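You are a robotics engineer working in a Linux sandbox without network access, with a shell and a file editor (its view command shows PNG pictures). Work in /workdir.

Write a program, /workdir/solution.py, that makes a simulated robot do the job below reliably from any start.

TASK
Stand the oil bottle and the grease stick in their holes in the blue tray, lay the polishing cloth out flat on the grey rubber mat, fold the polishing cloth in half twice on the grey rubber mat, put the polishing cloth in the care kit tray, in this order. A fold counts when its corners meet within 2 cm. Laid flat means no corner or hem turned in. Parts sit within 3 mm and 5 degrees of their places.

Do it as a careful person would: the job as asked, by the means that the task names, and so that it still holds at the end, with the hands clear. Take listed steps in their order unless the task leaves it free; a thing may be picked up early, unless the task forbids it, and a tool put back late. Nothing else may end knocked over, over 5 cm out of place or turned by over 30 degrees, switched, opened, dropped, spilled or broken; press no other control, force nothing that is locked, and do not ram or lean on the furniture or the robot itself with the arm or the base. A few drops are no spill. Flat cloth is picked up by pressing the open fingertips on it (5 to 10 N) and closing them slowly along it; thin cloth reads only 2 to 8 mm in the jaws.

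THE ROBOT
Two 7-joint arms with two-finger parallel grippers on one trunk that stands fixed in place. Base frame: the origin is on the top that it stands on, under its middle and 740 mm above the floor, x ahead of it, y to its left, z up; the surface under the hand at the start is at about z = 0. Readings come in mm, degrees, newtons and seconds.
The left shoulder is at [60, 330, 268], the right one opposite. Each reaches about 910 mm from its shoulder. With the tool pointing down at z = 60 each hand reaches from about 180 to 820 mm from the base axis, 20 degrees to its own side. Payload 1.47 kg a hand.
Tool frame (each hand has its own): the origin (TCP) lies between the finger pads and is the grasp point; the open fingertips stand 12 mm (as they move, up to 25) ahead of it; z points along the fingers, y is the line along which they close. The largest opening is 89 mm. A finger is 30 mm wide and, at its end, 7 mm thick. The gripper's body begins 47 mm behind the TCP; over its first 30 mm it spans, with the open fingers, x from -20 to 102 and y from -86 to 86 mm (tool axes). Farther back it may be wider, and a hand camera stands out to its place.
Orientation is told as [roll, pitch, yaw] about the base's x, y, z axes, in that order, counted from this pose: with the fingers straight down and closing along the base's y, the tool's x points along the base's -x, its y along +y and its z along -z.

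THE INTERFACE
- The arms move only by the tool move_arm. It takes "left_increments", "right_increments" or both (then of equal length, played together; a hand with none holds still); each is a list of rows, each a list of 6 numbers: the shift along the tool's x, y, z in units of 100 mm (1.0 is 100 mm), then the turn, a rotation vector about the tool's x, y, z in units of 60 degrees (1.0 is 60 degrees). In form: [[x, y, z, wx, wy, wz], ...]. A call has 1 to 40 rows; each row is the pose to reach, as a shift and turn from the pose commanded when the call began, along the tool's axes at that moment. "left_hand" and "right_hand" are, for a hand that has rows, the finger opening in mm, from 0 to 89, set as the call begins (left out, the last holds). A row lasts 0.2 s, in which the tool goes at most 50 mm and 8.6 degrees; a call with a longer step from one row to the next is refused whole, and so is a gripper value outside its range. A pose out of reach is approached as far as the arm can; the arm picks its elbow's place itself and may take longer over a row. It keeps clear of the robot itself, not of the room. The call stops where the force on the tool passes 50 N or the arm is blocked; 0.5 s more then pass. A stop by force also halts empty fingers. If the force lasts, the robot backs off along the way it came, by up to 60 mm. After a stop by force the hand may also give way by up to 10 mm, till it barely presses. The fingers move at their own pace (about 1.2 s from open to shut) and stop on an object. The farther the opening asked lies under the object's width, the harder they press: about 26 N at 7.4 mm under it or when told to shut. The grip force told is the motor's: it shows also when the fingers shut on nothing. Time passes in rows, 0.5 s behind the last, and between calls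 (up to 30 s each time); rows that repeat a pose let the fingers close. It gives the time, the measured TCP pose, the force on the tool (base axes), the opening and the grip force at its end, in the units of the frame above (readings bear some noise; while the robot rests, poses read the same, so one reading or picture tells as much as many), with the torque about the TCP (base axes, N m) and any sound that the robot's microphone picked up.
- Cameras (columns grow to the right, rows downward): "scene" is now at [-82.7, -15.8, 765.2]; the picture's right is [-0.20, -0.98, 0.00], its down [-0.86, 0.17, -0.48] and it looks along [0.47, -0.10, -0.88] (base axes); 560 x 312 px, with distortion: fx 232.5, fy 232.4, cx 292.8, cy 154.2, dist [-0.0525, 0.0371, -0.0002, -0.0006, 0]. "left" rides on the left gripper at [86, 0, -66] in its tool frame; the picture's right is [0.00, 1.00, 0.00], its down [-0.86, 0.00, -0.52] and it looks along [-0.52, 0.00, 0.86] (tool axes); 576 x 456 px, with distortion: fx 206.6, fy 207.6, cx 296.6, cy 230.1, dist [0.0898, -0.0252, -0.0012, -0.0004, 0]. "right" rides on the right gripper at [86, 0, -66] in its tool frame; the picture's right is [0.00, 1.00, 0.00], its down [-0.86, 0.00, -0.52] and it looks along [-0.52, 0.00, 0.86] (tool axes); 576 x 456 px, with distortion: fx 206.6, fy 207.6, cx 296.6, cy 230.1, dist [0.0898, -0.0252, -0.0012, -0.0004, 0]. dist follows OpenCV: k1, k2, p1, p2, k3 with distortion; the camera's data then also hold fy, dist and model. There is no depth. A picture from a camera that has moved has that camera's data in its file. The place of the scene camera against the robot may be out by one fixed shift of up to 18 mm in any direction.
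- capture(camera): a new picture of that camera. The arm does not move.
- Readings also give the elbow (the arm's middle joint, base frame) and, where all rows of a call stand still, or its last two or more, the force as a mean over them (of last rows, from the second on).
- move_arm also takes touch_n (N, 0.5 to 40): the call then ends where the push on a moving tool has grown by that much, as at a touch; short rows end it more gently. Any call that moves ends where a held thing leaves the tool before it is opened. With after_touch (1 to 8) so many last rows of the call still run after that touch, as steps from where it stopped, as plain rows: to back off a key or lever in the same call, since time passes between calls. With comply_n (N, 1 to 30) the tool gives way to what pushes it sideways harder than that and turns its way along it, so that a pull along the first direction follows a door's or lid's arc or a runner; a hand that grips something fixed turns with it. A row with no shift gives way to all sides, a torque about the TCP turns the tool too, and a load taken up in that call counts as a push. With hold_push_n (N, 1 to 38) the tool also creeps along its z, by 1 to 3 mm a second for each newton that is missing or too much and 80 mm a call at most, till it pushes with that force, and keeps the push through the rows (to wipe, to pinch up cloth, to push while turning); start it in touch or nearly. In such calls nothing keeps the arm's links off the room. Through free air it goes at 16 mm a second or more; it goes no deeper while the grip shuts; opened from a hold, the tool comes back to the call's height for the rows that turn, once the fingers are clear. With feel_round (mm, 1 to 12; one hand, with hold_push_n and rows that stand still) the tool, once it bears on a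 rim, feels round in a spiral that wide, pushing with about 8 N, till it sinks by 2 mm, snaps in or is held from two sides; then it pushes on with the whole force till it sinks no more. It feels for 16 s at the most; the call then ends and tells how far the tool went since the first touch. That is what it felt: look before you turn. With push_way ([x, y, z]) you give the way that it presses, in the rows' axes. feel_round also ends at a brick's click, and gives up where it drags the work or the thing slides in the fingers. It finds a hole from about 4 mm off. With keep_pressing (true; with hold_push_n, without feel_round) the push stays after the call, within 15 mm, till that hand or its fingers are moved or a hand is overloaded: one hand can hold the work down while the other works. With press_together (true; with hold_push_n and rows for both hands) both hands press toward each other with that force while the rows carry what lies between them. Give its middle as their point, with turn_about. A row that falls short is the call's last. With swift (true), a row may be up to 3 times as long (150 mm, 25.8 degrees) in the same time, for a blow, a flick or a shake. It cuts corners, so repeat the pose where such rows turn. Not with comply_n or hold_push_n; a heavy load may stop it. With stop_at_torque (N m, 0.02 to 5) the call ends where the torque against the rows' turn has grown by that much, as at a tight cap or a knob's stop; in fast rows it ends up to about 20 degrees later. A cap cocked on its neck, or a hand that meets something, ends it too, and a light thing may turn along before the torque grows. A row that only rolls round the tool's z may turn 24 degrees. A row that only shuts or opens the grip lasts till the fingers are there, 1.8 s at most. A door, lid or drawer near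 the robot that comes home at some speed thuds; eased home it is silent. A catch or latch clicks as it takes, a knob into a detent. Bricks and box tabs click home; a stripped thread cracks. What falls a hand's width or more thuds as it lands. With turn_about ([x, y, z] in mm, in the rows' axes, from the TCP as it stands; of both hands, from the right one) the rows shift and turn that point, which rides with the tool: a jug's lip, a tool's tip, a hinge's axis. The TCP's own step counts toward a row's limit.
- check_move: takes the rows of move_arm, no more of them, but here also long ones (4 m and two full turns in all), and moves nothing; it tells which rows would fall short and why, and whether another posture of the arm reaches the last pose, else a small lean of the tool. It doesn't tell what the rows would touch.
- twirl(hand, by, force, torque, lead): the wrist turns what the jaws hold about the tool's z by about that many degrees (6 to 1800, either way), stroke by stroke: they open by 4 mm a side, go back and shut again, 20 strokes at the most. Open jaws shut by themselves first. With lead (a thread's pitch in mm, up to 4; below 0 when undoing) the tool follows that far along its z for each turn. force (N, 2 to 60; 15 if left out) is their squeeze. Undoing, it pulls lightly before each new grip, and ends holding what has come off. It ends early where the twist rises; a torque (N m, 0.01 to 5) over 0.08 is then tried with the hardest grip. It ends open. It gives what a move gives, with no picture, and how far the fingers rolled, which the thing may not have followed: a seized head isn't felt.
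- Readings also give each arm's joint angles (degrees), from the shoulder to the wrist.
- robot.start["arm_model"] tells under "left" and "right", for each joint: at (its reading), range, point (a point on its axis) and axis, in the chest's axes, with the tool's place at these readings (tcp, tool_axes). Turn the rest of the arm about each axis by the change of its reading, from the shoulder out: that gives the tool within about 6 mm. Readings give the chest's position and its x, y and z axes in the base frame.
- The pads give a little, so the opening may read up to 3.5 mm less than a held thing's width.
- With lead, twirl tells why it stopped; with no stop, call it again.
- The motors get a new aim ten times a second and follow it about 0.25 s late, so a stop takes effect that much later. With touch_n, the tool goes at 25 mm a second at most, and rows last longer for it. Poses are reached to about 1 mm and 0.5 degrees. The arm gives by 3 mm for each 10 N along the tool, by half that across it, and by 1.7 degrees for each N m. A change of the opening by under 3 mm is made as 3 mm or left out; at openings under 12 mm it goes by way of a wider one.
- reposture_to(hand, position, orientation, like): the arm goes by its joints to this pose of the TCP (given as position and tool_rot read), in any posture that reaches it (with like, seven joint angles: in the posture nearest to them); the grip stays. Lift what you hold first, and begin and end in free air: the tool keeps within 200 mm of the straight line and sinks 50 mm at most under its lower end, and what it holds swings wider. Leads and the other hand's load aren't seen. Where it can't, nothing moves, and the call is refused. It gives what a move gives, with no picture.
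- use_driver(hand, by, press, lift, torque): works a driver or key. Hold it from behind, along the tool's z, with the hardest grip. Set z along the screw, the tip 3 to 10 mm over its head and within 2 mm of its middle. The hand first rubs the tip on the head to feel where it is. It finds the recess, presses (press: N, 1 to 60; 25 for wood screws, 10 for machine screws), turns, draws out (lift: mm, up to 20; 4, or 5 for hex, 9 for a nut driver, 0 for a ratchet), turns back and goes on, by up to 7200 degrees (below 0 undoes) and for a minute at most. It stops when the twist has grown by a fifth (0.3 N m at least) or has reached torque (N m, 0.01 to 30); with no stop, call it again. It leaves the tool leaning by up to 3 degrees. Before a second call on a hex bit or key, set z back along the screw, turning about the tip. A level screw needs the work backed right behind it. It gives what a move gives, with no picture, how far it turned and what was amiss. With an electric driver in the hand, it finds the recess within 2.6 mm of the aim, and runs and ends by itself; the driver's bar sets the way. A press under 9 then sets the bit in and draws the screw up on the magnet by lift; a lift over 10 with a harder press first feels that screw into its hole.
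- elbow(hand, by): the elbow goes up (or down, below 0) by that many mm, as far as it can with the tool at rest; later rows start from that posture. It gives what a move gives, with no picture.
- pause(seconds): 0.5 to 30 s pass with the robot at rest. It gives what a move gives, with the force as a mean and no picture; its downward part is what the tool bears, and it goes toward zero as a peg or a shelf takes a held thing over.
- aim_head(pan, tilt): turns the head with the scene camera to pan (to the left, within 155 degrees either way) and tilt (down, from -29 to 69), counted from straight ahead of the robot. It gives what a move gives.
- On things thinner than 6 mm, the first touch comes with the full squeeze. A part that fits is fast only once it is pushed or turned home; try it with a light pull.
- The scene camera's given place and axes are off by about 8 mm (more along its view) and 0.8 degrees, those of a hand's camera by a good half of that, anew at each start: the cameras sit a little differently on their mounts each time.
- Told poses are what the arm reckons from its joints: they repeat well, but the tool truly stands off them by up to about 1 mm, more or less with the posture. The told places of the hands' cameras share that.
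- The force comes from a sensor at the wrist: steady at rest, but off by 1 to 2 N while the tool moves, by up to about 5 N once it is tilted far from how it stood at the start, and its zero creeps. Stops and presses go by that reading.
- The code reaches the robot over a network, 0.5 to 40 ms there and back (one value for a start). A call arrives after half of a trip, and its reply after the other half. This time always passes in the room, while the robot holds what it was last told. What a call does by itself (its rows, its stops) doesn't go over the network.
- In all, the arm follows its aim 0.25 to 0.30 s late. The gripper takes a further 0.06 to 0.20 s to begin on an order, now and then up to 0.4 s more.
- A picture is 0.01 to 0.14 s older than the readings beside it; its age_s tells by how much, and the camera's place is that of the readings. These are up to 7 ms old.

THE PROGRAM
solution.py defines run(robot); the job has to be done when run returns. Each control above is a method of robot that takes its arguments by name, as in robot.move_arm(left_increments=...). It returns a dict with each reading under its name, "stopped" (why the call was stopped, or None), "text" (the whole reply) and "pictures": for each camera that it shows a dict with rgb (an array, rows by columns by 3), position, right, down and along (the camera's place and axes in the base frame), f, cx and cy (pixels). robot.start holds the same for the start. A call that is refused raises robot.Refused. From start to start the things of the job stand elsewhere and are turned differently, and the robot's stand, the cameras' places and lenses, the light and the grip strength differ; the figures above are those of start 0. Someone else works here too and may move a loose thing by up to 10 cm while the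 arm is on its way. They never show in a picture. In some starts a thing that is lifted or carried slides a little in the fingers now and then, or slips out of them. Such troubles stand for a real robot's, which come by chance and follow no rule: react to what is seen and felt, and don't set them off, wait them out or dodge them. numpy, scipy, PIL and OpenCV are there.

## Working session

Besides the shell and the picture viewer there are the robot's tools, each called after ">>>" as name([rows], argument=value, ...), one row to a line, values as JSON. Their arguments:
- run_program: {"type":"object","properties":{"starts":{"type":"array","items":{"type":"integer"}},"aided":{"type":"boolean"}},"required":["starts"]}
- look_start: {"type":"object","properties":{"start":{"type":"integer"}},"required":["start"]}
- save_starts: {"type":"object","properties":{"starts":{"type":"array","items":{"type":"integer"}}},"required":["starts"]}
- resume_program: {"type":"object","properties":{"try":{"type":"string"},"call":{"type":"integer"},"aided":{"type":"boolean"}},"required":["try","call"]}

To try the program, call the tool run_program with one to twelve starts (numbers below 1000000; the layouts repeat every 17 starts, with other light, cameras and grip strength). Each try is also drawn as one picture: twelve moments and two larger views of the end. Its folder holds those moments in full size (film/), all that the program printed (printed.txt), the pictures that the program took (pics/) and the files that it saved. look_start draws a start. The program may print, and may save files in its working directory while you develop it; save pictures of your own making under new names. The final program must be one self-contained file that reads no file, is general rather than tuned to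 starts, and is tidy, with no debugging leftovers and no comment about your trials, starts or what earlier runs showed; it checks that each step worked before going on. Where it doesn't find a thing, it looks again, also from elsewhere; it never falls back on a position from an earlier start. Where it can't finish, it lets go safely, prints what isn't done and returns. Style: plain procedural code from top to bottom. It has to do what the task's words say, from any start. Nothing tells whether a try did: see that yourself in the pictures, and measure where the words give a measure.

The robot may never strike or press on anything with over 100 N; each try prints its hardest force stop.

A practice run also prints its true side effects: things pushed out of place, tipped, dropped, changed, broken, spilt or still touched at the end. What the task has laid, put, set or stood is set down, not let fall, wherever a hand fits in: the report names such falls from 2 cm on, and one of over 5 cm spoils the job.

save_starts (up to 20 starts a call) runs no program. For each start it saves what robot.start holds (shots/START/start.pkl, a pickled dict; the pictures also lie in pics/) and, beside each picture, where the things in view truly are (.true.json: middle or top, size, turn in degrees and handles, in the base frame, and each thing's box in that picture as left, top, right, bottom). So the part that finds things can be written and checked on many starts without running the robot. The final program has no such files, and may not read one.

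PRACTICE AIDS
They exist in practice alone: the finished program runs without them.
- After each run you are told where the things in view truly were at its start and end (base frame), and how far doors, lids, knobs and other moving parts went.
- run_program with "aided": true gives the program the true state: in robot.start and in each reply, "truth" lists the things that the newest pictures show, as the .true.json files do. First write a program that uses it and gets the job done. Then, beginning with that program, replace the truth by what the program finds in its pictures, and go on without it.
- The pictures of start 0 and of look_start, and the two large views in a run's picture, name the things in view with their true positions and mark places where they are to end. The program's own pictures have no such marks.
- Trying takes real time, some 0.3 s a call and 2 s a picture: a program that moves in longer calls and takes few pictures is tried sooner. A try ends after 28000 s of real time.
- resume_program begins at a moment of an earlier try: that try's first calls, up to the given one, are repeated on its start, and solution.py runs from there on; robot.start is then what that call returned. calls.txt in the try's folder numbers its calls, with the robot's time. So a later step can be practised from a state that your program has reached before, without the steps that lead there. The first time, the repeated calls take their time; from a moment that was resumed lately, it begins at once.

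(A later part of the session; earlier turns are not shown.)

View /workdir/tmp/a.png

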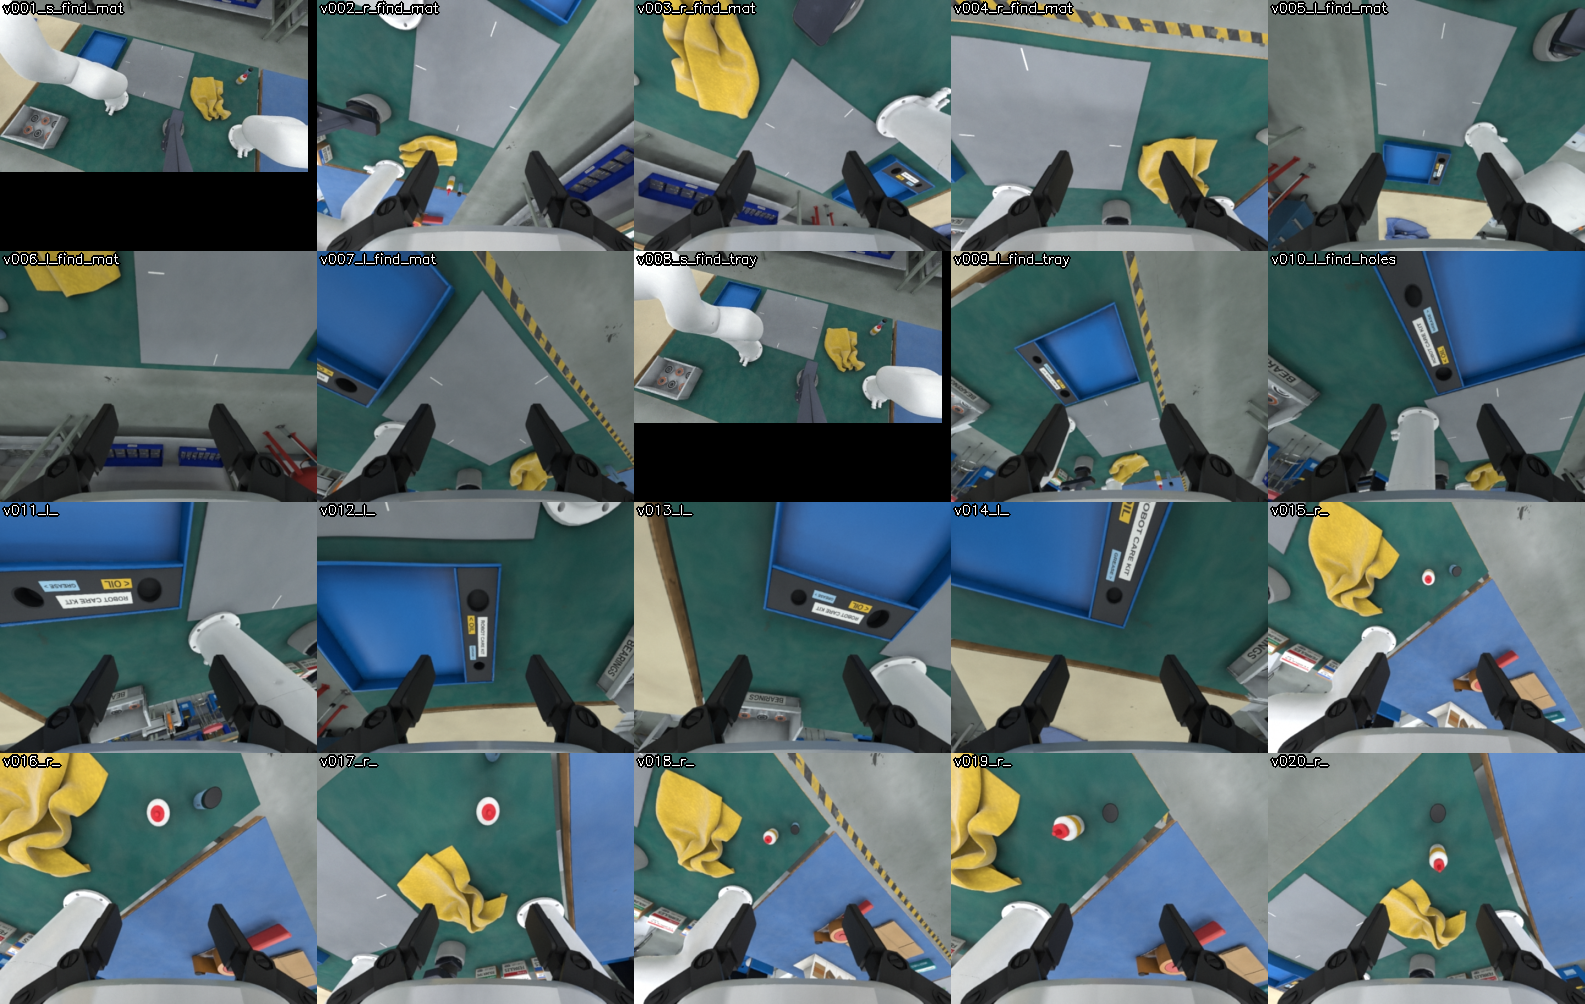

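```bash
cd /workdir; ls; wc -l src/* dev/*
```

```text
__pycache__
dev
pics
runs
shots
solution.py
src
start0
tmp
  314 src/p0_head.py
  350 src/p1_sight.py
  174 dev/base0.py
    5 dev/build.sh
   26 dev/e1.py
   28 dev/e10.py
   46 dev/e11.py
   36 dev/e12.py
   32 dev/e13.py
   54 dev/e14.py
   22 dev/e15.py
   25 dev/e16.py
   37 dev/e17.py
   27 dev/e18.py
   27 dev/e19.py
   28 dev/e2.py
   42 dev/e20.py
   43 dev/e21.py
   32 dev/e22.py
   42 dev/e3.py
   36 dev/e4.py
   27 dev/e5.py
   41 dev/e6.py
   41 dev/e7.py
   34 dev/e8.py
   27 dev/e9.py
   68 dev/hooks.py
   13 dev/load.py
   21 dev/mont.py
    2 dev/trace.py
   21 dev/tv.py
  202 dev/vis0.py
   14 dev/x1.py
 1937 total
```

```bash
cd /workdir; cat src/p0_head.py
```

```text
"""Stow the oil bottle and the grease stick, then flatten, fold and stow the polishing cloth.

Lengths are in mm and angles in degrees, in the robot's base frame. A step that
finds it has not worked raises RuntimeError; its caller lets go, looks again and
starts over from what it sees.
"""
import itertools

import cv2
import numpy as np
from scipy.ndimage import gaussian_filter1d, map_coordinates
from scipy.optimize import least_squares
from scipy.spatial.transform import Rotation

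HANDS = ("left", "right")
OTHER = {"left": "right", "right": "left"}
SIDE = {"left": 1, "right": -1}
UP = np.array([0.0, 0.0, 1.0])
TOOL_DOWN = np.diag([-1.0, 1.0, -1.0])
TIP = 25.0                      # shut fingertips ahead of the TCP
CLEAR = 150.0                   # TCP height that clears everything on the table

MAT_SIZE, MAT_Z = (410.0, 370.0), 3.0
TRAY_SIZE, TRAY_Z, TRAY_FLOOR = (234.0, 294.0), 30.0, 4.0
STRIP_Z, STRIP_OFFSET, HOLE_OFFSET, BAY_OFFSET = 26.0, 115.0, 70.0, 30.0
CLOTH = 330.0

# Outlines are rings (height from, radius from, height to, radius to, colour).
PARTS = {
    "oil bottle": dict(width=32, height=94, hole=17.2, key=("red", 70), outline=[
        (1, 16, 18, 16, "white"), (18, 16, 44, 16, "yellow"), (44, 16, 54, 16, "white"),
        (54, 16, 62, 11, "white"), (63, 9, 75, 9, "red"), (75, 9, 75, 3.5, "red"),
        (75, 3.5, 94, 2, "red")]),
    "grease stick": dict(width=22, height=64, hole=12.0, key=("sky", 36), outline=[
        (0, 11, 48, 11, "sky"), (48, 11, 64, 11, "black"), (64, 11, 64, 0, "black")]),
}
GRASP_HEIGHT = 55.0

G = {}                          # the robot, its last reading and what has been found


# ---------------------------------------------------------------- geometry

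def way(angle):
    return np.array([np.cos(np.radians(angle)), np.sin(np.radians(angle))])


def bearing(v):
    return np.degrees(np.arctan2(v[1], v[0]))


def wrap(angle):
    return (angle + 180) % 360 - 180


def length(v):
    return np.linalg.norm(v, axis=-1)


def unit(v):
    return v / np.maximum(length(v), 1e-9)[..., None]


def at(xy, z):
    xy = np.asarray(xy, float)[..., :2]
    return np.concatenate([xy, np.broadcast_to(z, xy.shape[:-1])[..., None]], -1)


def local(points, middle, angle):
    """Points of the table in the axes of something that lies at middle, turned by angle."""
    return (np.asarray(points)[..., :2] - middle) @ np.c_[way(angle), way(angle + 90)]


def beyond_mat(points):
    """How far points lie outside the mat; below zero inside it."""
    return (np.abs(local(points, *G["mat"])) - np.divide(MAT_SIZE, 2)).max(-1)


def turn(vector):
    return Rotation.from_rotvec(np.radians(vector)).as_matrix()


def leaning(direction, angle):
    """The turn that swings downward fingers toward a level direction."""
    return turn(angle * np.array([direction[1], -direction[0], 0.0]))


def tool(yaw):
    return turn(yaw * UP) @ TOOL_DOWN


# ---------------------------------------------------------------- reach

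def azimuth(hand, p):
    return bearing(p[:2] - G["shoulder"][hand][:2])


def wrist_turn(hand, p, yaw):
    """Where the last joint stands in its travel, 0 to 360; it cannot pass those ends."""
    return SIDE[hand] * (yaw - azimuth(hand, p)) % 360


def overreach(hand, p, R):
    """By how much the wrist would be too far from the shoulder or too near to it."""
    out = p - G["shoulder"][hand]
    wrist = out - 247 * R[:, 2] - 76 * unit(out - (out @ R[:, 2]) * R[:, 2])
    return max(length(wrist) - 635, 168 - wrist[:2] @ unit(out[:2]), 0)


def lean_needed(hand, tip):
    """The least lean, outward or (below zero) inward, with which the fingertips reach tip."""
    out = tip - G["shoulder"][hand]
    angles = np.array(sorted(np.arange(-46, 47, 2.0), key=abs))
    s, c = np.sin(np.radians(angles)), np.cos(np.radians(angles))
    radius = length(out[:2]) - (247 + TIP) * s - 76 * c
    height = out[2] + (247 + TIP) * c - 76 * s
    miss = np.maximum(np.maximum(np.hypot(radius, height) - 638, 168 - radius), 0)
    return angles[np.argmin(miss)], miss.min()


def tip_pose(hand, tip, yaw):
    """The pose with the fingertips at tip, upright where the arm allows."""
    R = leaning(way(azimuth(hand, tip)), lean_needed(hand, tip)[0]) @ tool(yaw)
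    return tip - TIP * R[:, 2], R


def strain(hand, tip):
    """How awkward a place is for a hand: its lean, and its nearness to what it must not touch."""
    lean, miss = lean_needed(hand, tip)
    cost = abs(lean) + miss
    cost += max(260 - length(tip[:2] - G["shoulder"][OTHER[hand]][:2]), 0)
    cost += max(170 - length(tip[:2]), 0)
    for place in G["stowed"].values():
        cost += max(120 - length(tip[:2] - place), 0) * (tip[2] < 110) / 2
    return cost


def yaw_cost(hand, tips, yaws):
    """How badly a run of poses suits the last joint, or swings the camera into something."""
    angles = np.unwrap([wrist_turn(hand, p, yaw) for p, yaw in zip(tips, yaws)], period=360)
    cost = 10 * max(14 - angles.min(), angles.max() - 346, 0) + np.abs(angles - 170).max() / 40
    for tip, yaw in zip(tips, yaws):
        camera = tip[:2] - 95 * way(yaw)
        cost += max(110 - length(camera), 0)
        cost += sum(max(130 - length(camera - G["shoulder"][h][:2]), 0) for h in HANDS)
        cost += sum(max(85 - length(camera - place), 0) for place in G["stowed"].values()) * (tip[2] < 70)
    return cost


def best_yaw(hand, tips, yaws):
    """The fingers look alike after half a turn: give the first yaw in its better version."""
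    return yaws[0] + min((0, 180), key=lambda k: yaw_cost(hand, tips, np.add(yaws, k)))


# ---------------------------------------------------------------- motion

def reading(hand, name):
    return G["reading"][hand + "_" + name]


def pose_of(hand):
    R = Rotation.from_euler("xyz", reading(hand, "tool_rot"), degrees=True).as_matrix()
    return np.array(reading(hand, "position"), float), R @ TOOL_DOWN


def shifted(hand, by):
    p, R = pose_of(hand)
    return p + by, R


def yaw_and_lean(hand, p, R):
    axis = np.cross(-UP, R[:, 2])
    lean = unit(axis) * np.degrees(np.arctan2(length(axis), -R[2, 2]))
    turned = wrist_turn(hand, p, bearing(-(turn(lean).T @ R)[:, 0]))
    if np.allclose(p, pose_of(hand)[0]) and np.allclose(R, pose_of(hand)[1]):
        joint = reading(hand, "joint angles")[6] + 180
        turned = joint + wrap(turned - joint)
    return azimuth(hand, p) + SIDE[hand] * turned, lean


def between(hand, start, end, count, arc):
    """Poses from start to end, straight or in an arc about the shoulder, within the last joint's travel."""
    (p0, _), (p1, _) = start, end
    (yaw0, lean0), (yaw1, lean1) = yaw_and_lean(hand, *start), yaw_and_lean(hand, *end)
    centre = G["shoulder"][hand][:2]
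    poses = []
    for t in np.arange(1, count + 1) / count:
        p = p0 + t * (p1 - p0)
        if arc:
            radius = (1 - t) * length(p0[:2] - centre) + t * length(p1[:2] - centre)
            p = at(centre + radius * way((1 - t) * azimuth(hand, p0) + t * azimuth(hand, p1)), p[2])
        poses.append((p, turn(lean0 + t * (lean1 - lean0)) @ tool(yaw0 + t * (yaw1 - yaw0))))
    return poses


def increment(start, end):
    (p0, R0), (p1, R1) = start, end
    return np.r_[R0.T @ (p1 - p0) / 100, np.degrees(Rotation.from_matrix(R0.T @ R1).as_rotvec()) / 60]


def rows_needed(hand, start, end, step, arc):
    poses = [start] + between(hand, start, end, 12, arc)
    steps = np.array([increment(a, b) for a, b in zip(poses, poses[1:])])
    return max(1, int(np.ceil(12 * max(100 * length(steps[:, :3]).max() / step, 60 * length(steps[:, 3:]).max() / 8))))


def play(paths, grip=None, **options):
    """Run one call's worth of poses for each hand."""
    for hand, poses in paths.items():
        options[hand + "_increments"] = [increment(pose_of(hand), pose).tolist() for pose in poses]
        if grip is not None:
            options[hand + "_hand"] = float(grip)
    try:
        G["reading"] = G["robot"].move_arm(**options)
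    except G["robot"].Refused as refusal:
        raise RuntimeError("a move was refused: %s" % refusal)
    return G["reading"]["stopped"]


def move(goals, step=45, grip=None, rest=0, arc=False, **options):
    """Take the hands, in step, through their lists of poses. True if a touch ended the move."""
    goals = {hand: list(poses) for hand, poses in goals.items()}
    for _ in range(12):
        paths, stage = {hand: [] for hand in goals}, []
        starts = {hand: pose_of(hand) for hand in goals}
        for k, ends in enumerate(zip(*goals.values())):
            ends = dict(zip(goals, ends))
            count = max(rows_needed(hand, starts[hand], ends[hand], step, arc) for hand in goals)
            for hand in goals:
                paths[hand] += between(hand, starts[hand], ends[hand], count, arc)
            starts = ends
            stage += [k] * count
        paths = {hand: (poses + poses[-1:] * rest)[:40] for hand, poses in paths.items()}
        stopped = play(paths, grip, **options)
        grip, done = None, 40
        if stopped and "left the tool" in stopped:
            # Cloth that settles in the jaws is told in the same words as a loss.
            check_hold()
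            done = int(stopped.split("row ")[1].split()[0]) - 1
        elif stopped and "touch_n" in options:
            return True
        elif stopped:
            raise RuntimeError("the arm was stopped: " + stopped)
        else:
            for hand, poses in paths.items():
                miss = increment(pose_of(hand), poses[-1])
                if 100 * length(miss[:3]) > 12 or 60 * length(miss[3:]) > 6:
                    raise RuntimeError("the %s hand fell short of its aim" % hand)
        if done >= len(stage):
            check_hold()
            return False
        goals = {hand: poses[stage[done]:] for hand, poses in goals.items()}
    raise RuntimeError("a move kept being stopped")


def check_hold():
    for hand, least in G["holding"].items():
        if reading(hand, "finger_gap") < least:
            raise RuntimeError("the %s hand lost its hold" % hand)


def stay(hands, rows=1, grip=None, **options):
    return play({hand: [pose_of(hand)] * rows for hand in hands}, grip, **options)


def release(hands, gap):
    for hand in hands:
        G["holding"].pop(hand, None)
    stay(hands, 3, gap)


def parked(hand):
    """Off to the hand's own side, with its wrist turned much as it is."""
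    angle = SIDE[hand] * 25
    turned = np.clip(reading(hand, "joint angles")[6] + 180, 60, 300)
    return at(G["shoulder"][hand][:2] + 380 * way(angle), 300), tool(angle + SIDE[hand] * turned)


def travel(goals, grip=None):
    """Take empty hands to their poses over everything on the table; an idle hand makes room."""
    idle = [hand for hand in HANDS if hand not in goals and hand not in G["holding"]]
    travel_together({hand: parked(hand) for hand in idle if length(pose_of(hand)[0] - parked(hand)[0]) > 30}, 89)
    travel_together(goals, grip)


def travel_together(goals, grip):
    routes = {}
    for hand, (p1, R1) in goals.items():
        p0, R0 = pose_of(hand)
        floor = CLEAR if length(increment((p0, R0), (at(p1, p0[2]), R1))) > 0.7 else 0
        if p0[2] < max(floor, 80) - 10:
            move({hand: [(at(p0, max(floor, 80)), R0)]})
        routes[hand] = [(at(p1, max(p1[2], floor)), R1), (p1, R1)]
    if routes:
        move(routes, grip=grip, arc=True)


def let_go():
    """Set down whatever is still in the fingers, open them and draw the hands up."""
    holding = [hand for hand in G["holding"] if reading(hand, "finger_gap") >= G["holding"][hand]]
    G["holding"].clear()
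    for hand in sorted(HANDS, key=lambda h: h not in holding):
        try:
            p, R = pose_of(hand)
            if hand in holding and p[2] > 60:
                move({hand: [(at(p, min(p[2], 130)), R)]})
                move({hand: [(at(p, 45), R)]}, step=5, touch_n=4)
            if p[2] < CLEAR:
                stay([hand], 3, max(50, reading(hand, "finger_gap")))
                move({hand: [shifted(hand, (CLEAR - pose_of(hand)[0][2]) * UP)]})
        except RuntimeError as trouble:
            print("While letting go:", trouble)
```

```bash
cd /workdir; cat src/p1_sight.py
```

```text
# ---------------------------------------------------------------- pictures

def camera_frame(picture, mount):
    axes = picture["told_axes"]
    return picture["told_place"] + axes @ mount[:3], axes @ turn(mount[3:])


def prepared(shot, camera):
    """A picture with its camera's mount and colour cast corrected."""
    picture = dict(shot, told_place=np.array(shot["position"], float),
                   told_axes=np.c_[shot["right"], shot["down"], shot["along"]])
    picture["place"], picture["axes"] = camera_frame(picture, G["mount"][camera])
    picture["rgb"] = shot["rgb"].astype(np.float32) * G["gain"][camera].astype(np.float32)
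    k1, k2, _, _, k3 = shot["dist"]
    r2 = np.arange(1, 6, 0.05)
    picture["widest"] = r2[np.argmax(np.r_[1 + 3 * k1 * r2 + 5 * k2 * r2 ** 2 + 7 * k3 * r2 ** 3, 0][1:] < 0.2)]
    return picture


def capture(camera):
    return prepared(G["robot"].capture(camera=camera)["pictures"][camera], camera)


def project(picture, points):
    x, y, z = np.moveaxis((points - picture["place"]) @ picture["axes"], -1, 0)
    x, y = x / np.maximum(z, 1e-3), y / np.maximum(z, 1e-3)
    k1, k2, p1, p2, k3 = picture["dist"]
    seen = x * x + y * y < picture["widest"]
    r2 = np.minimum(x * x + y * y, picture["widest"])
    radial = 1 + r2 * (k1 + r2 * (k2 + r2 * k3))
    column = picture["f"] * (x * radial + 2 * p1 * x * y + p2 * (r2 + 2 * x * x)) + picture["cx"]
    row = picture["fy"] * (y * radial + p1 * (r2 + 2 * y * y) + 2 * p2 * x * y) + picture["cy"]
    return np.where(seen, [row, column], -1e4)


def ramp(value, low, high):
    return np.clip((value - low) / (high - low), 0, 1)


def layer(picture, name):
    """How much each pixel has of a colour, 0 to 1, or its plain brightness."""
    if name not in picture:
        r, g, b = np.moveaxis(cv2.GaussianBlur(picture["rgb"], (0, 0), 0.6), -1, 0)
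        total = r + g + b + 30
        plain = ramp((np.maximum(np.maximum(r, g), b) - np.minimum(np.minimum(r, g), b)) / total, 0.11, 0.07)
        picture.update(
            seen=np.ones_like(r), light=(r + g + b) / 3, redness=r,
            green=ramp((g - r) / total, 0.07, 0.12) * ramp((b - g) / total, 0.06, 0.03),
            grey=plain * ramp(g, 65, 85) * ramp(g, 215, 185),
            white=plain * ramp(g, 80, 120),
            black=ramp(g - r, 22, 12) * ramp(b - r, 25, 15) * ramp(np.maximum(r, g), 115, 85),
            red=ramp((r - g) / total, 0.12, 0.34),
            yellow=ramp((g - b) / total, 0.06, 0.19) * ramp((r - g) / total, 0.24, 0.17) * ramp(r - g, -12, 2),
            blue=ramp((b - r) / total, 0.25, 0.33) * ramp((g - r) / total, 0.10, 0.15) * ramp(b - g, 5, 20),
            sky=ramp((b - g) / total, 0.025, 0.075) * ramp((b - r) / total, 0.07, 0.12) * ramp((b - r) / total, 0.33, 0.26))
    return picture[name]


def colour(picture, name, points):
    return map_coordinates(layer(picture, name), project(picture, points), order=1)


def grid(middle, half, cell):
    steps = np.arange(-half, half + cell / 2, cell)
    return np.stack(np.meshgrid(middle[0] + steps, middle[1] + steps, indexing="ij"), -1)


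def look_down(hand, target, height, turned=None):
    """Take a picture with the hand's camera from above a place."""
    if turned is None:
        now = yaw_and_lean(hand, *pose_of(hand))[0]
        turned = np.clip(wrist_turn(hand, target, now), 30, 330)
        turned = min(turned + np.arange(-180, 181, 30), key=lambda t: abs(t - turned) / 30 + 99 * (not 30 <= t <= 330)
                     + view_cost(hand, target, height, azimuth(hand, target) + SIDE[hand] * t))
    yaw = azimuth(hand, target) + SIDE[hand] * turned
    travel({hand: tip_pose(hand, view_tip(target, height, yaw), yaw)}, grip=89)
    return capture(hand)


def view_tip(target, height, yaw):
    return at(target[:2] + (70 - 0.3 * height) * way(yaw), height)


def view_cost(hand, target, height, yaw):
    tip = view_tip(target, height, yaw)
    crowding = sum(max(260 - length(tip[:2] - 50 * way(yaw) - pose_of(h)[0][:2]), 0) for h in G["holding"])
    return strain(hand, tip) / 3 + yaw_cost(hand, [tip], [yaw]) + crowding / 5


def search_pictures(hands, first=None):
    """Pictures for a search: where the thing was last, from the head, then from all over the table."""
    if first is not None:
        yield look_down(min(hands, key=lambda hand: strain(hand, at(first, 280))), first, 280)
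    travel({})
    yield capture("scene")
    for angle, hand in itertools.product((-10, -45, 30), hands):
        yield look_down(hand, G["shoulder"][hand][:2] + 400 * way(SIDE[hand] * angle), 300)
    yield look_down("left", G["shoulder"]["left"][:2] + 620 * way(-5), 280)


def best_rectangle(picture, middle, half, z, size, bands, cell, angles):
    """The rectangle that best shows each colour in its band, which is counted outward from the edge."""
    ground = grid(middle, half, cell)
    maps = [colour(picture, name, at(ground, z)).astype(np.float32) for name, _, _ in bands]
    stamp = grid((0, 0), cell * np.ceil((length(size) / 2 + 30) / cell), cell)
    best = (-1, None, None)
    for angle in angles:
        outside = (np.abs(local(stamp, (0, 0), angle)) - np.divide(size, 2)).max(-1)
        score = 0
        for image, (_, inner, outer) in zip(maps, bands):
            band = ramp(outside, inner - cell / 2, inner + cell / 2) * ramp(outside, outer + cell / 2, outer - cell / 2)
            score += cv2.filter2D(image, -1, np.float32(band / band.sum()), borderType=cv2.BORDER_CONSTANT)
        if score.max() / len(bands) > best[0]:
            best = (score.max() / len(bands), ground.reshape(-1, 2)[score.argmax()], float(angle))
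    return best


# ---------------------------------------------------------------- the mat, and the cameras' mounts

def rough_mat(picture, middle, half):
    bands = [("grey", -400, -6), ("grey", -22, -6), ("green", 4, 16)]
    return best_rectangle(picture, middle, half, MAT_Z, MAT_SIZE, bands, 5, range(0, 180, 2))


def mat_edges(picture, middle, angle):
    """Sight lines, in camera axes, to points on the mat's edges, and the side each belongs to."""
    across = np.arange(-18, 18.1, 0.25)
    points, sides = [], []
    for side in range(4):
        out, along = way(angle + 90 * side), way(angle + 90 * side + 90)
        for s in np.linspace(-0.46, 0.46, 40) * MAT_SIZE[1 - side % 2]:
            line = at(middle + s * along + np.outer(MAT_SIZE[side % 2] / 2 + across, out), MAT_Z)
            pixels = project(picture, line).T
            pixel = np.clip(36 / max(length(pixels[-1] - pixels[0]), 1e-3) / 0.25, 2, 14)
            slope = gaussian_filter1d(colour(picture, "redness", line), 0.7 * pixel, order=1)
            k = int(np.argmin(slope))
            inside, outside = k - int(3 * pixel), k + int(3 * pixel)
            if inside < 0 or outside >= len(line) or colour(picture, "seen", line).min() < 1:
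                continue
            if colour(picture, "grey", line[[inside]]) > 0.8 and colour(picture, "green", line[[outside]]) > 0.8:
                points.append(line[k])
                sides.append(side)
    return unit((np.reshape(points, (-1, 3)) - picture["place"]) @ picture["axes"]), np.array(sides, int)


def fit_mat(views, middle, angle, cameras):
    """Fit the mat's place and the cameras' mounts together to the edges in several pictures."""
    def mount(x, camera):
        return x[3 + 6 * cameras.index(camera):][:6]

    def misses(x):
        out = [mount(x, camera) / np.repeat([25, 1.5] if camera == "scene" else [6, 0.7], 3) for camera in cameras]
        for camera, picture, rays, sides in edges:
            place, axes = camera_frame(picture, mount(x, camera))
            rays = rays @ axes.T
            distance = (MAT_Z - place[2]) / rays[:, 2]
            hit = place[:2] + distance[:, None] * rays[:, :2]
            off = ((hit - x[:2]) * way(x[2] + 90 * sides).T).sum(1) - np.take(MAT_SIZE, sides % 2) / 2
            out.append(off * -rays[:, 2] * picture["f"] / distance / 0.5)
        return np.concatenate(out)

    x = np.r_[middle, angle, np.concatenate([G["mount"][camera] for camera in cameras])]
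    for _ in range(3):
        for camera, picture in views:
            picture["place"], picture["axes"] = camera_frame(picture, mount(x, camera))
        edges = [(camera, picture, *mat_edges(picture, x[:2], x[2])) for camera, picture in views]
        x = least_squares(misses, x, loss="soft_l1").x
    if sum(len(sides) for _, _, _, sides in edges) < 50 * len(cameras) or np.median(np.abs(misses(x))) > 1:
        raise RuntimeError("the mat's edges were not seen well")
    for camera in cameras:
        G["mount"][camera] = mount(x, camera)
    G["mat"] = (x[:2], x[2])


def balance(camera, picture, middle, angle):
    """Take the mat's grey as the camera's measure of colour."""
    spots = at(grid(middle, 150, 15).reshape(-1, 2), MAT_Z)
    pixels = project(picture, spots[colour(picture, "grey", spots) > 0.8]).round().astype(int)
    G["gain"][camera] = G["gain"][camera] * np.array([130, 135, 140]) / np.median(picture["rgb"][tuple(pixels)], 0)


def find_mat():
    for picture in search_pictures(HANDS):
        score, middle, angle = rough_mat(picture, (400, 100), 650)
        if score > 0.62:
            break
    else:
        raise RuntimeError("the mat was not found")
    views = []
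    for hand in ("right", "left"):
        for height, turned, side in ((310, 130, None), (210, 40, 0), (130, 220, 1)):
            target = middle
            if side is not None:
                corners = [middle + a * 150 * way(angle) + b * 130 * way(angle + 90) for a in (-1, 1) for b in (-1, 1)]
                target = sorted(corners, key=lambda c: abs(length(c - G["shoulder"][hand][:2]) - 460))[side]
            views.append((hand, look_down(hand, target, height, turned)))
            if side is None:
                _, middle, angle = rough_mat(views[-1][1], middle, 330)
                balance(hand, views[-1][1], middle, angle)
    fit_mat(views, middle, angle, list(HANDS))


# ---------------------------------------------------------------- the tray

def fit_tray(picture, near):
    """The tray's middle and the direction from its hole strip to its bay, or None."""
    bands = [("blue", -5, 0), ("green", 4, 14)]
    _, middle, angle = best_rectangle(picture, near, 330, TRAY_Z, TRAY_SIZE, bands, 4, range(0, 180, 3))
    score, middle, angle = best_rectangle(picture, middle, 210, TRAY_Z, TRAY_SIZE, bands, 1.5, angle + np.arange(-3, 3.1))
    if score < 0.55:
        return None
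    strip = grid((0, 0), 20, 5).reshape(-1, 2) * (1, 5)
    ends = [at(middle - (STRIP_OFFSET + strip[:, :1]) * way(a) + strip[:, 1:] * way(a + 90), STRIP_Z)
            for a in (angle + 90, angle - 90)]
    return middle, angle + (90, -90)[np.argmax([colour(picture, "black", end).mean() for end in ends])]


def find_tray():
    for picture in search_pictures(["left"], G["tray"] and G["tray"][0]):
        ground = grid(G["shoulder"]["left"], 800, 8)
        blue = colour(picture, "blue", at(ground, TRAY_Z / 2)) * (length(ground - G["shoulder"]["left"][:2]) < 830)
        share = cv2.blur(blue, (25, 25))
        if share.max() > 0.15:
            near = ground.reshape(-1, 2)[cv2.GaussianBlur(share, (0, 0), 5).argmax()]
            above = length(picture["place"][:2] - near) < 200
            G["tray"] = fit_tray(picture if above else look_down("left", near, 260), near)
            if G["tray"]:
                return
    raise RuntimeError("the tray was not found")


def fit_hole(picture, near, radius, reach):
    """The best round rim of this radius near a place, dark inside: its contrast and its middle."""
    spokes = way(np.arange(0, 360, 7.5)).T
    for half, cell in ((reach, 1.5), (1.5, 0.25)):
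        middles = grid(near, half, cell).reshape(-1, 1, 2)
        inner, outer = (colour(picture, "light", at(middles + r * spokes, STRIP_Z)) for r in (radius - 1.2, radius + 2))
        contrast = np.sqrt(np.clip((outer - inner) / (outer + 5), 0, 0.6)).mean(1)
        contrast *= colour(picture, "black", at(middles + (radius + 3) * spokes, STRIP_Z)).mean(1) > 0.6
        near = middles[contrast.argmax(), 0]
    return contrast.max(), near


def find_holes():
    """Which end of the strip has which hole: the larger one is the bottle's."""
    middle, angle = G["tray"]
    strip = middle - STRIP_OFFSET * way(angle)
    picture = look_down("left", strip, 140)
    choices = [[(sign, *fit_hole(picture, strip + sign * HOLE_OFFSET * way(angle + 90), part["hole"], 12))
                for sign, part in zip(signs, PARTS.values())] for signs in ((1, -1), (-1, 1))]
    best = max(choices, key=lambda fits: sum(contrast for _, contrast, _ in fits))
    if min(contrast for _, contrast, _ in best) < 0.3:
        raise RuntimeError("the holes were not found")
    G["hole end"] = {name: sign for name, (sign, _, _) in zip(PARTS, best)}


def hole_of(name):
    middle, angle = G["tray"]
    return middle - STRIP_OFFSET * way(angle) + G["hole end"][name] * HOLE_OFFSET * way(angle + 90)


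# ---------------------------------------------------------------- finding the bottle and the stick

def surface(part, cell):
    """Patches of a part's skin: height, radius, angle, the normal's two parts, area and colour."""
    patches = []
    for z0, r0, z1, r1, name in part["outline"]:
        slant = np.hypot(z1 - z0, r1 - r0)
        rings = int(np.ceil(slant / cell))
        for t in (np.arange(rings) + 0.5) / rings:
            radius = r0 + t * (r1 - r0)
            count = max(4, 2 * int(np.pi * radius / cell))
            patches += [(z0 + t * (z1 - z0), radius, 2 * np.pi * (k + 0.5) / count, (z1 - z0) / slant, (r0 - r1) / slant,
                         slant / rings * radius / count, name) for k in range(count)]
    return [np.array(column) for column in zip(*patches)]


def part_match(picture, part, feet, axes, cell, floor=-9):
    """For each pose: how much of the part's view has its colours, and how well its worst colour shows."""
    z, radius, angle, outward, upward, area, names = surface(part, cell)
    axes = np.broadcast_to(axes, feet.shape)
    sight = unit(picture["place"] - feet - axes * part["height"] / 2)
    across = unit(np.cross(axes, sight) + 1e-6)
    spokes = np.cos(angle)[:, None] * np.cross(across, axes)[:, None] + np.sin(angle)[:, None] * across[:, None]
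    points = feet[:, None] + z[:, None] * axes[:, None] + radius[:, None] * spokes
    normals = outward[:, None] * spokes + upward[:, None] * axes[:, None]
    weight = area * np.maximum((normals * unit(picture["place"] - points)).sum(-1), 0)
    weight *= (points[..., 2] > floor) * ((names != "white") | (np.cos(angle) > 0))
    hits, worst = 0, 1
    for name in set(names):
        own = weight[:, names == name]
        hit = (own * colour(picture, name, points[:, names == name])).sum(1)
        hits += hit
        worst = np.minimum(worst, (hit + 2) / (own.sum(1) + 2))
    name, z = part["key"]
    beside = [colour(picture, name, feet + z * axes + s * (part["width"] / 2 + 6) * across) for s in (-1, 1)]
    return hits / weight.sum(1), worst - np.minimum(*beside)


def table_height(points):
    return np.where(beyond_mat(points) < 0, MAT_Z, 0.0)


def fit_part(picture, name, near, reach, in_hole=False):
    """A part standing or lying near a place, as its quality of match, its foot and its axis."""
    part = PARTS[name]
    key, key_height = part["key"]
    floor = TRAY_Z + 2 if in_hole else -9
    spots = grid(near, reach, 4).reshape(-1, 2)

    def poses(x):
        base = np.full(len(x), TRAY_FLOOR) if in_hole else table_height(x[:, :2])
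        if x.shape[1] == 2:
            return at(x, base), np.tile(UP, (len(x), 1))
        axes = at(way(x[:, 2]).T, 0)
        return at(x[:, :2], base + part["width"] / 2) - key_height * axes, axes

    best = (-1, None, None)
    for lying in (False, True):
        if lying and (in_hole or best[0] > 0.7):
            break
        x = spots[colour(picture, key, at(spots, part["width"] * 0.7 if lying else key_height + 2)) > 0.4]
        x = x[::len(x) // (400 if lying else 6000) + 1]
        if not len(x):
            continue
        if lying:
            x = np.array([(*spot, angle) for spot in x for angle in range(0, 360, 15)])
        x = x[np.argmax(sum(part_match(picture, part, *poses(x), 7, floor)))]
        for size in (3, 1.5, 0.6, 0.25):
            tries = x + size * np.array(list(itertools.product((-2, -1, 0, 1, 2), repeat=len(x))))
            share, quality = part_match(picture, part, *poses(tries), 3 if lying else 1.6, floor)
            x = tries[share.argmax()]
        if quality[share.argmax()] > best[0]:
            best = (quality[share.argmax()], *(value[0] for value in poses(x[None])))
    return best


def find_part(name):
    for picture in search_pictures(("right", "left"), G["last seen"].get(name)):
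        quality, foot, axis = fit_part(picture, name, (400, 50), 700)
        if quality > 0.35:
            hand = min(HANDS, key=lambda h: strain(h, at(foot, 150)) + length(pose_of(h)[0] - foot) / 100)
            aside = foot[:2] + 90 * way(azimuth(hand, foot))
            quality, foot, axis = fit_part(look_down(hand, aside, 190), name, foot[:2], 130)
            if quality > 0.55:
                G["last seen"][name] = foot[:2]
                return foot, axis
    raise RuntimeError("the %s was not found" % name)
```

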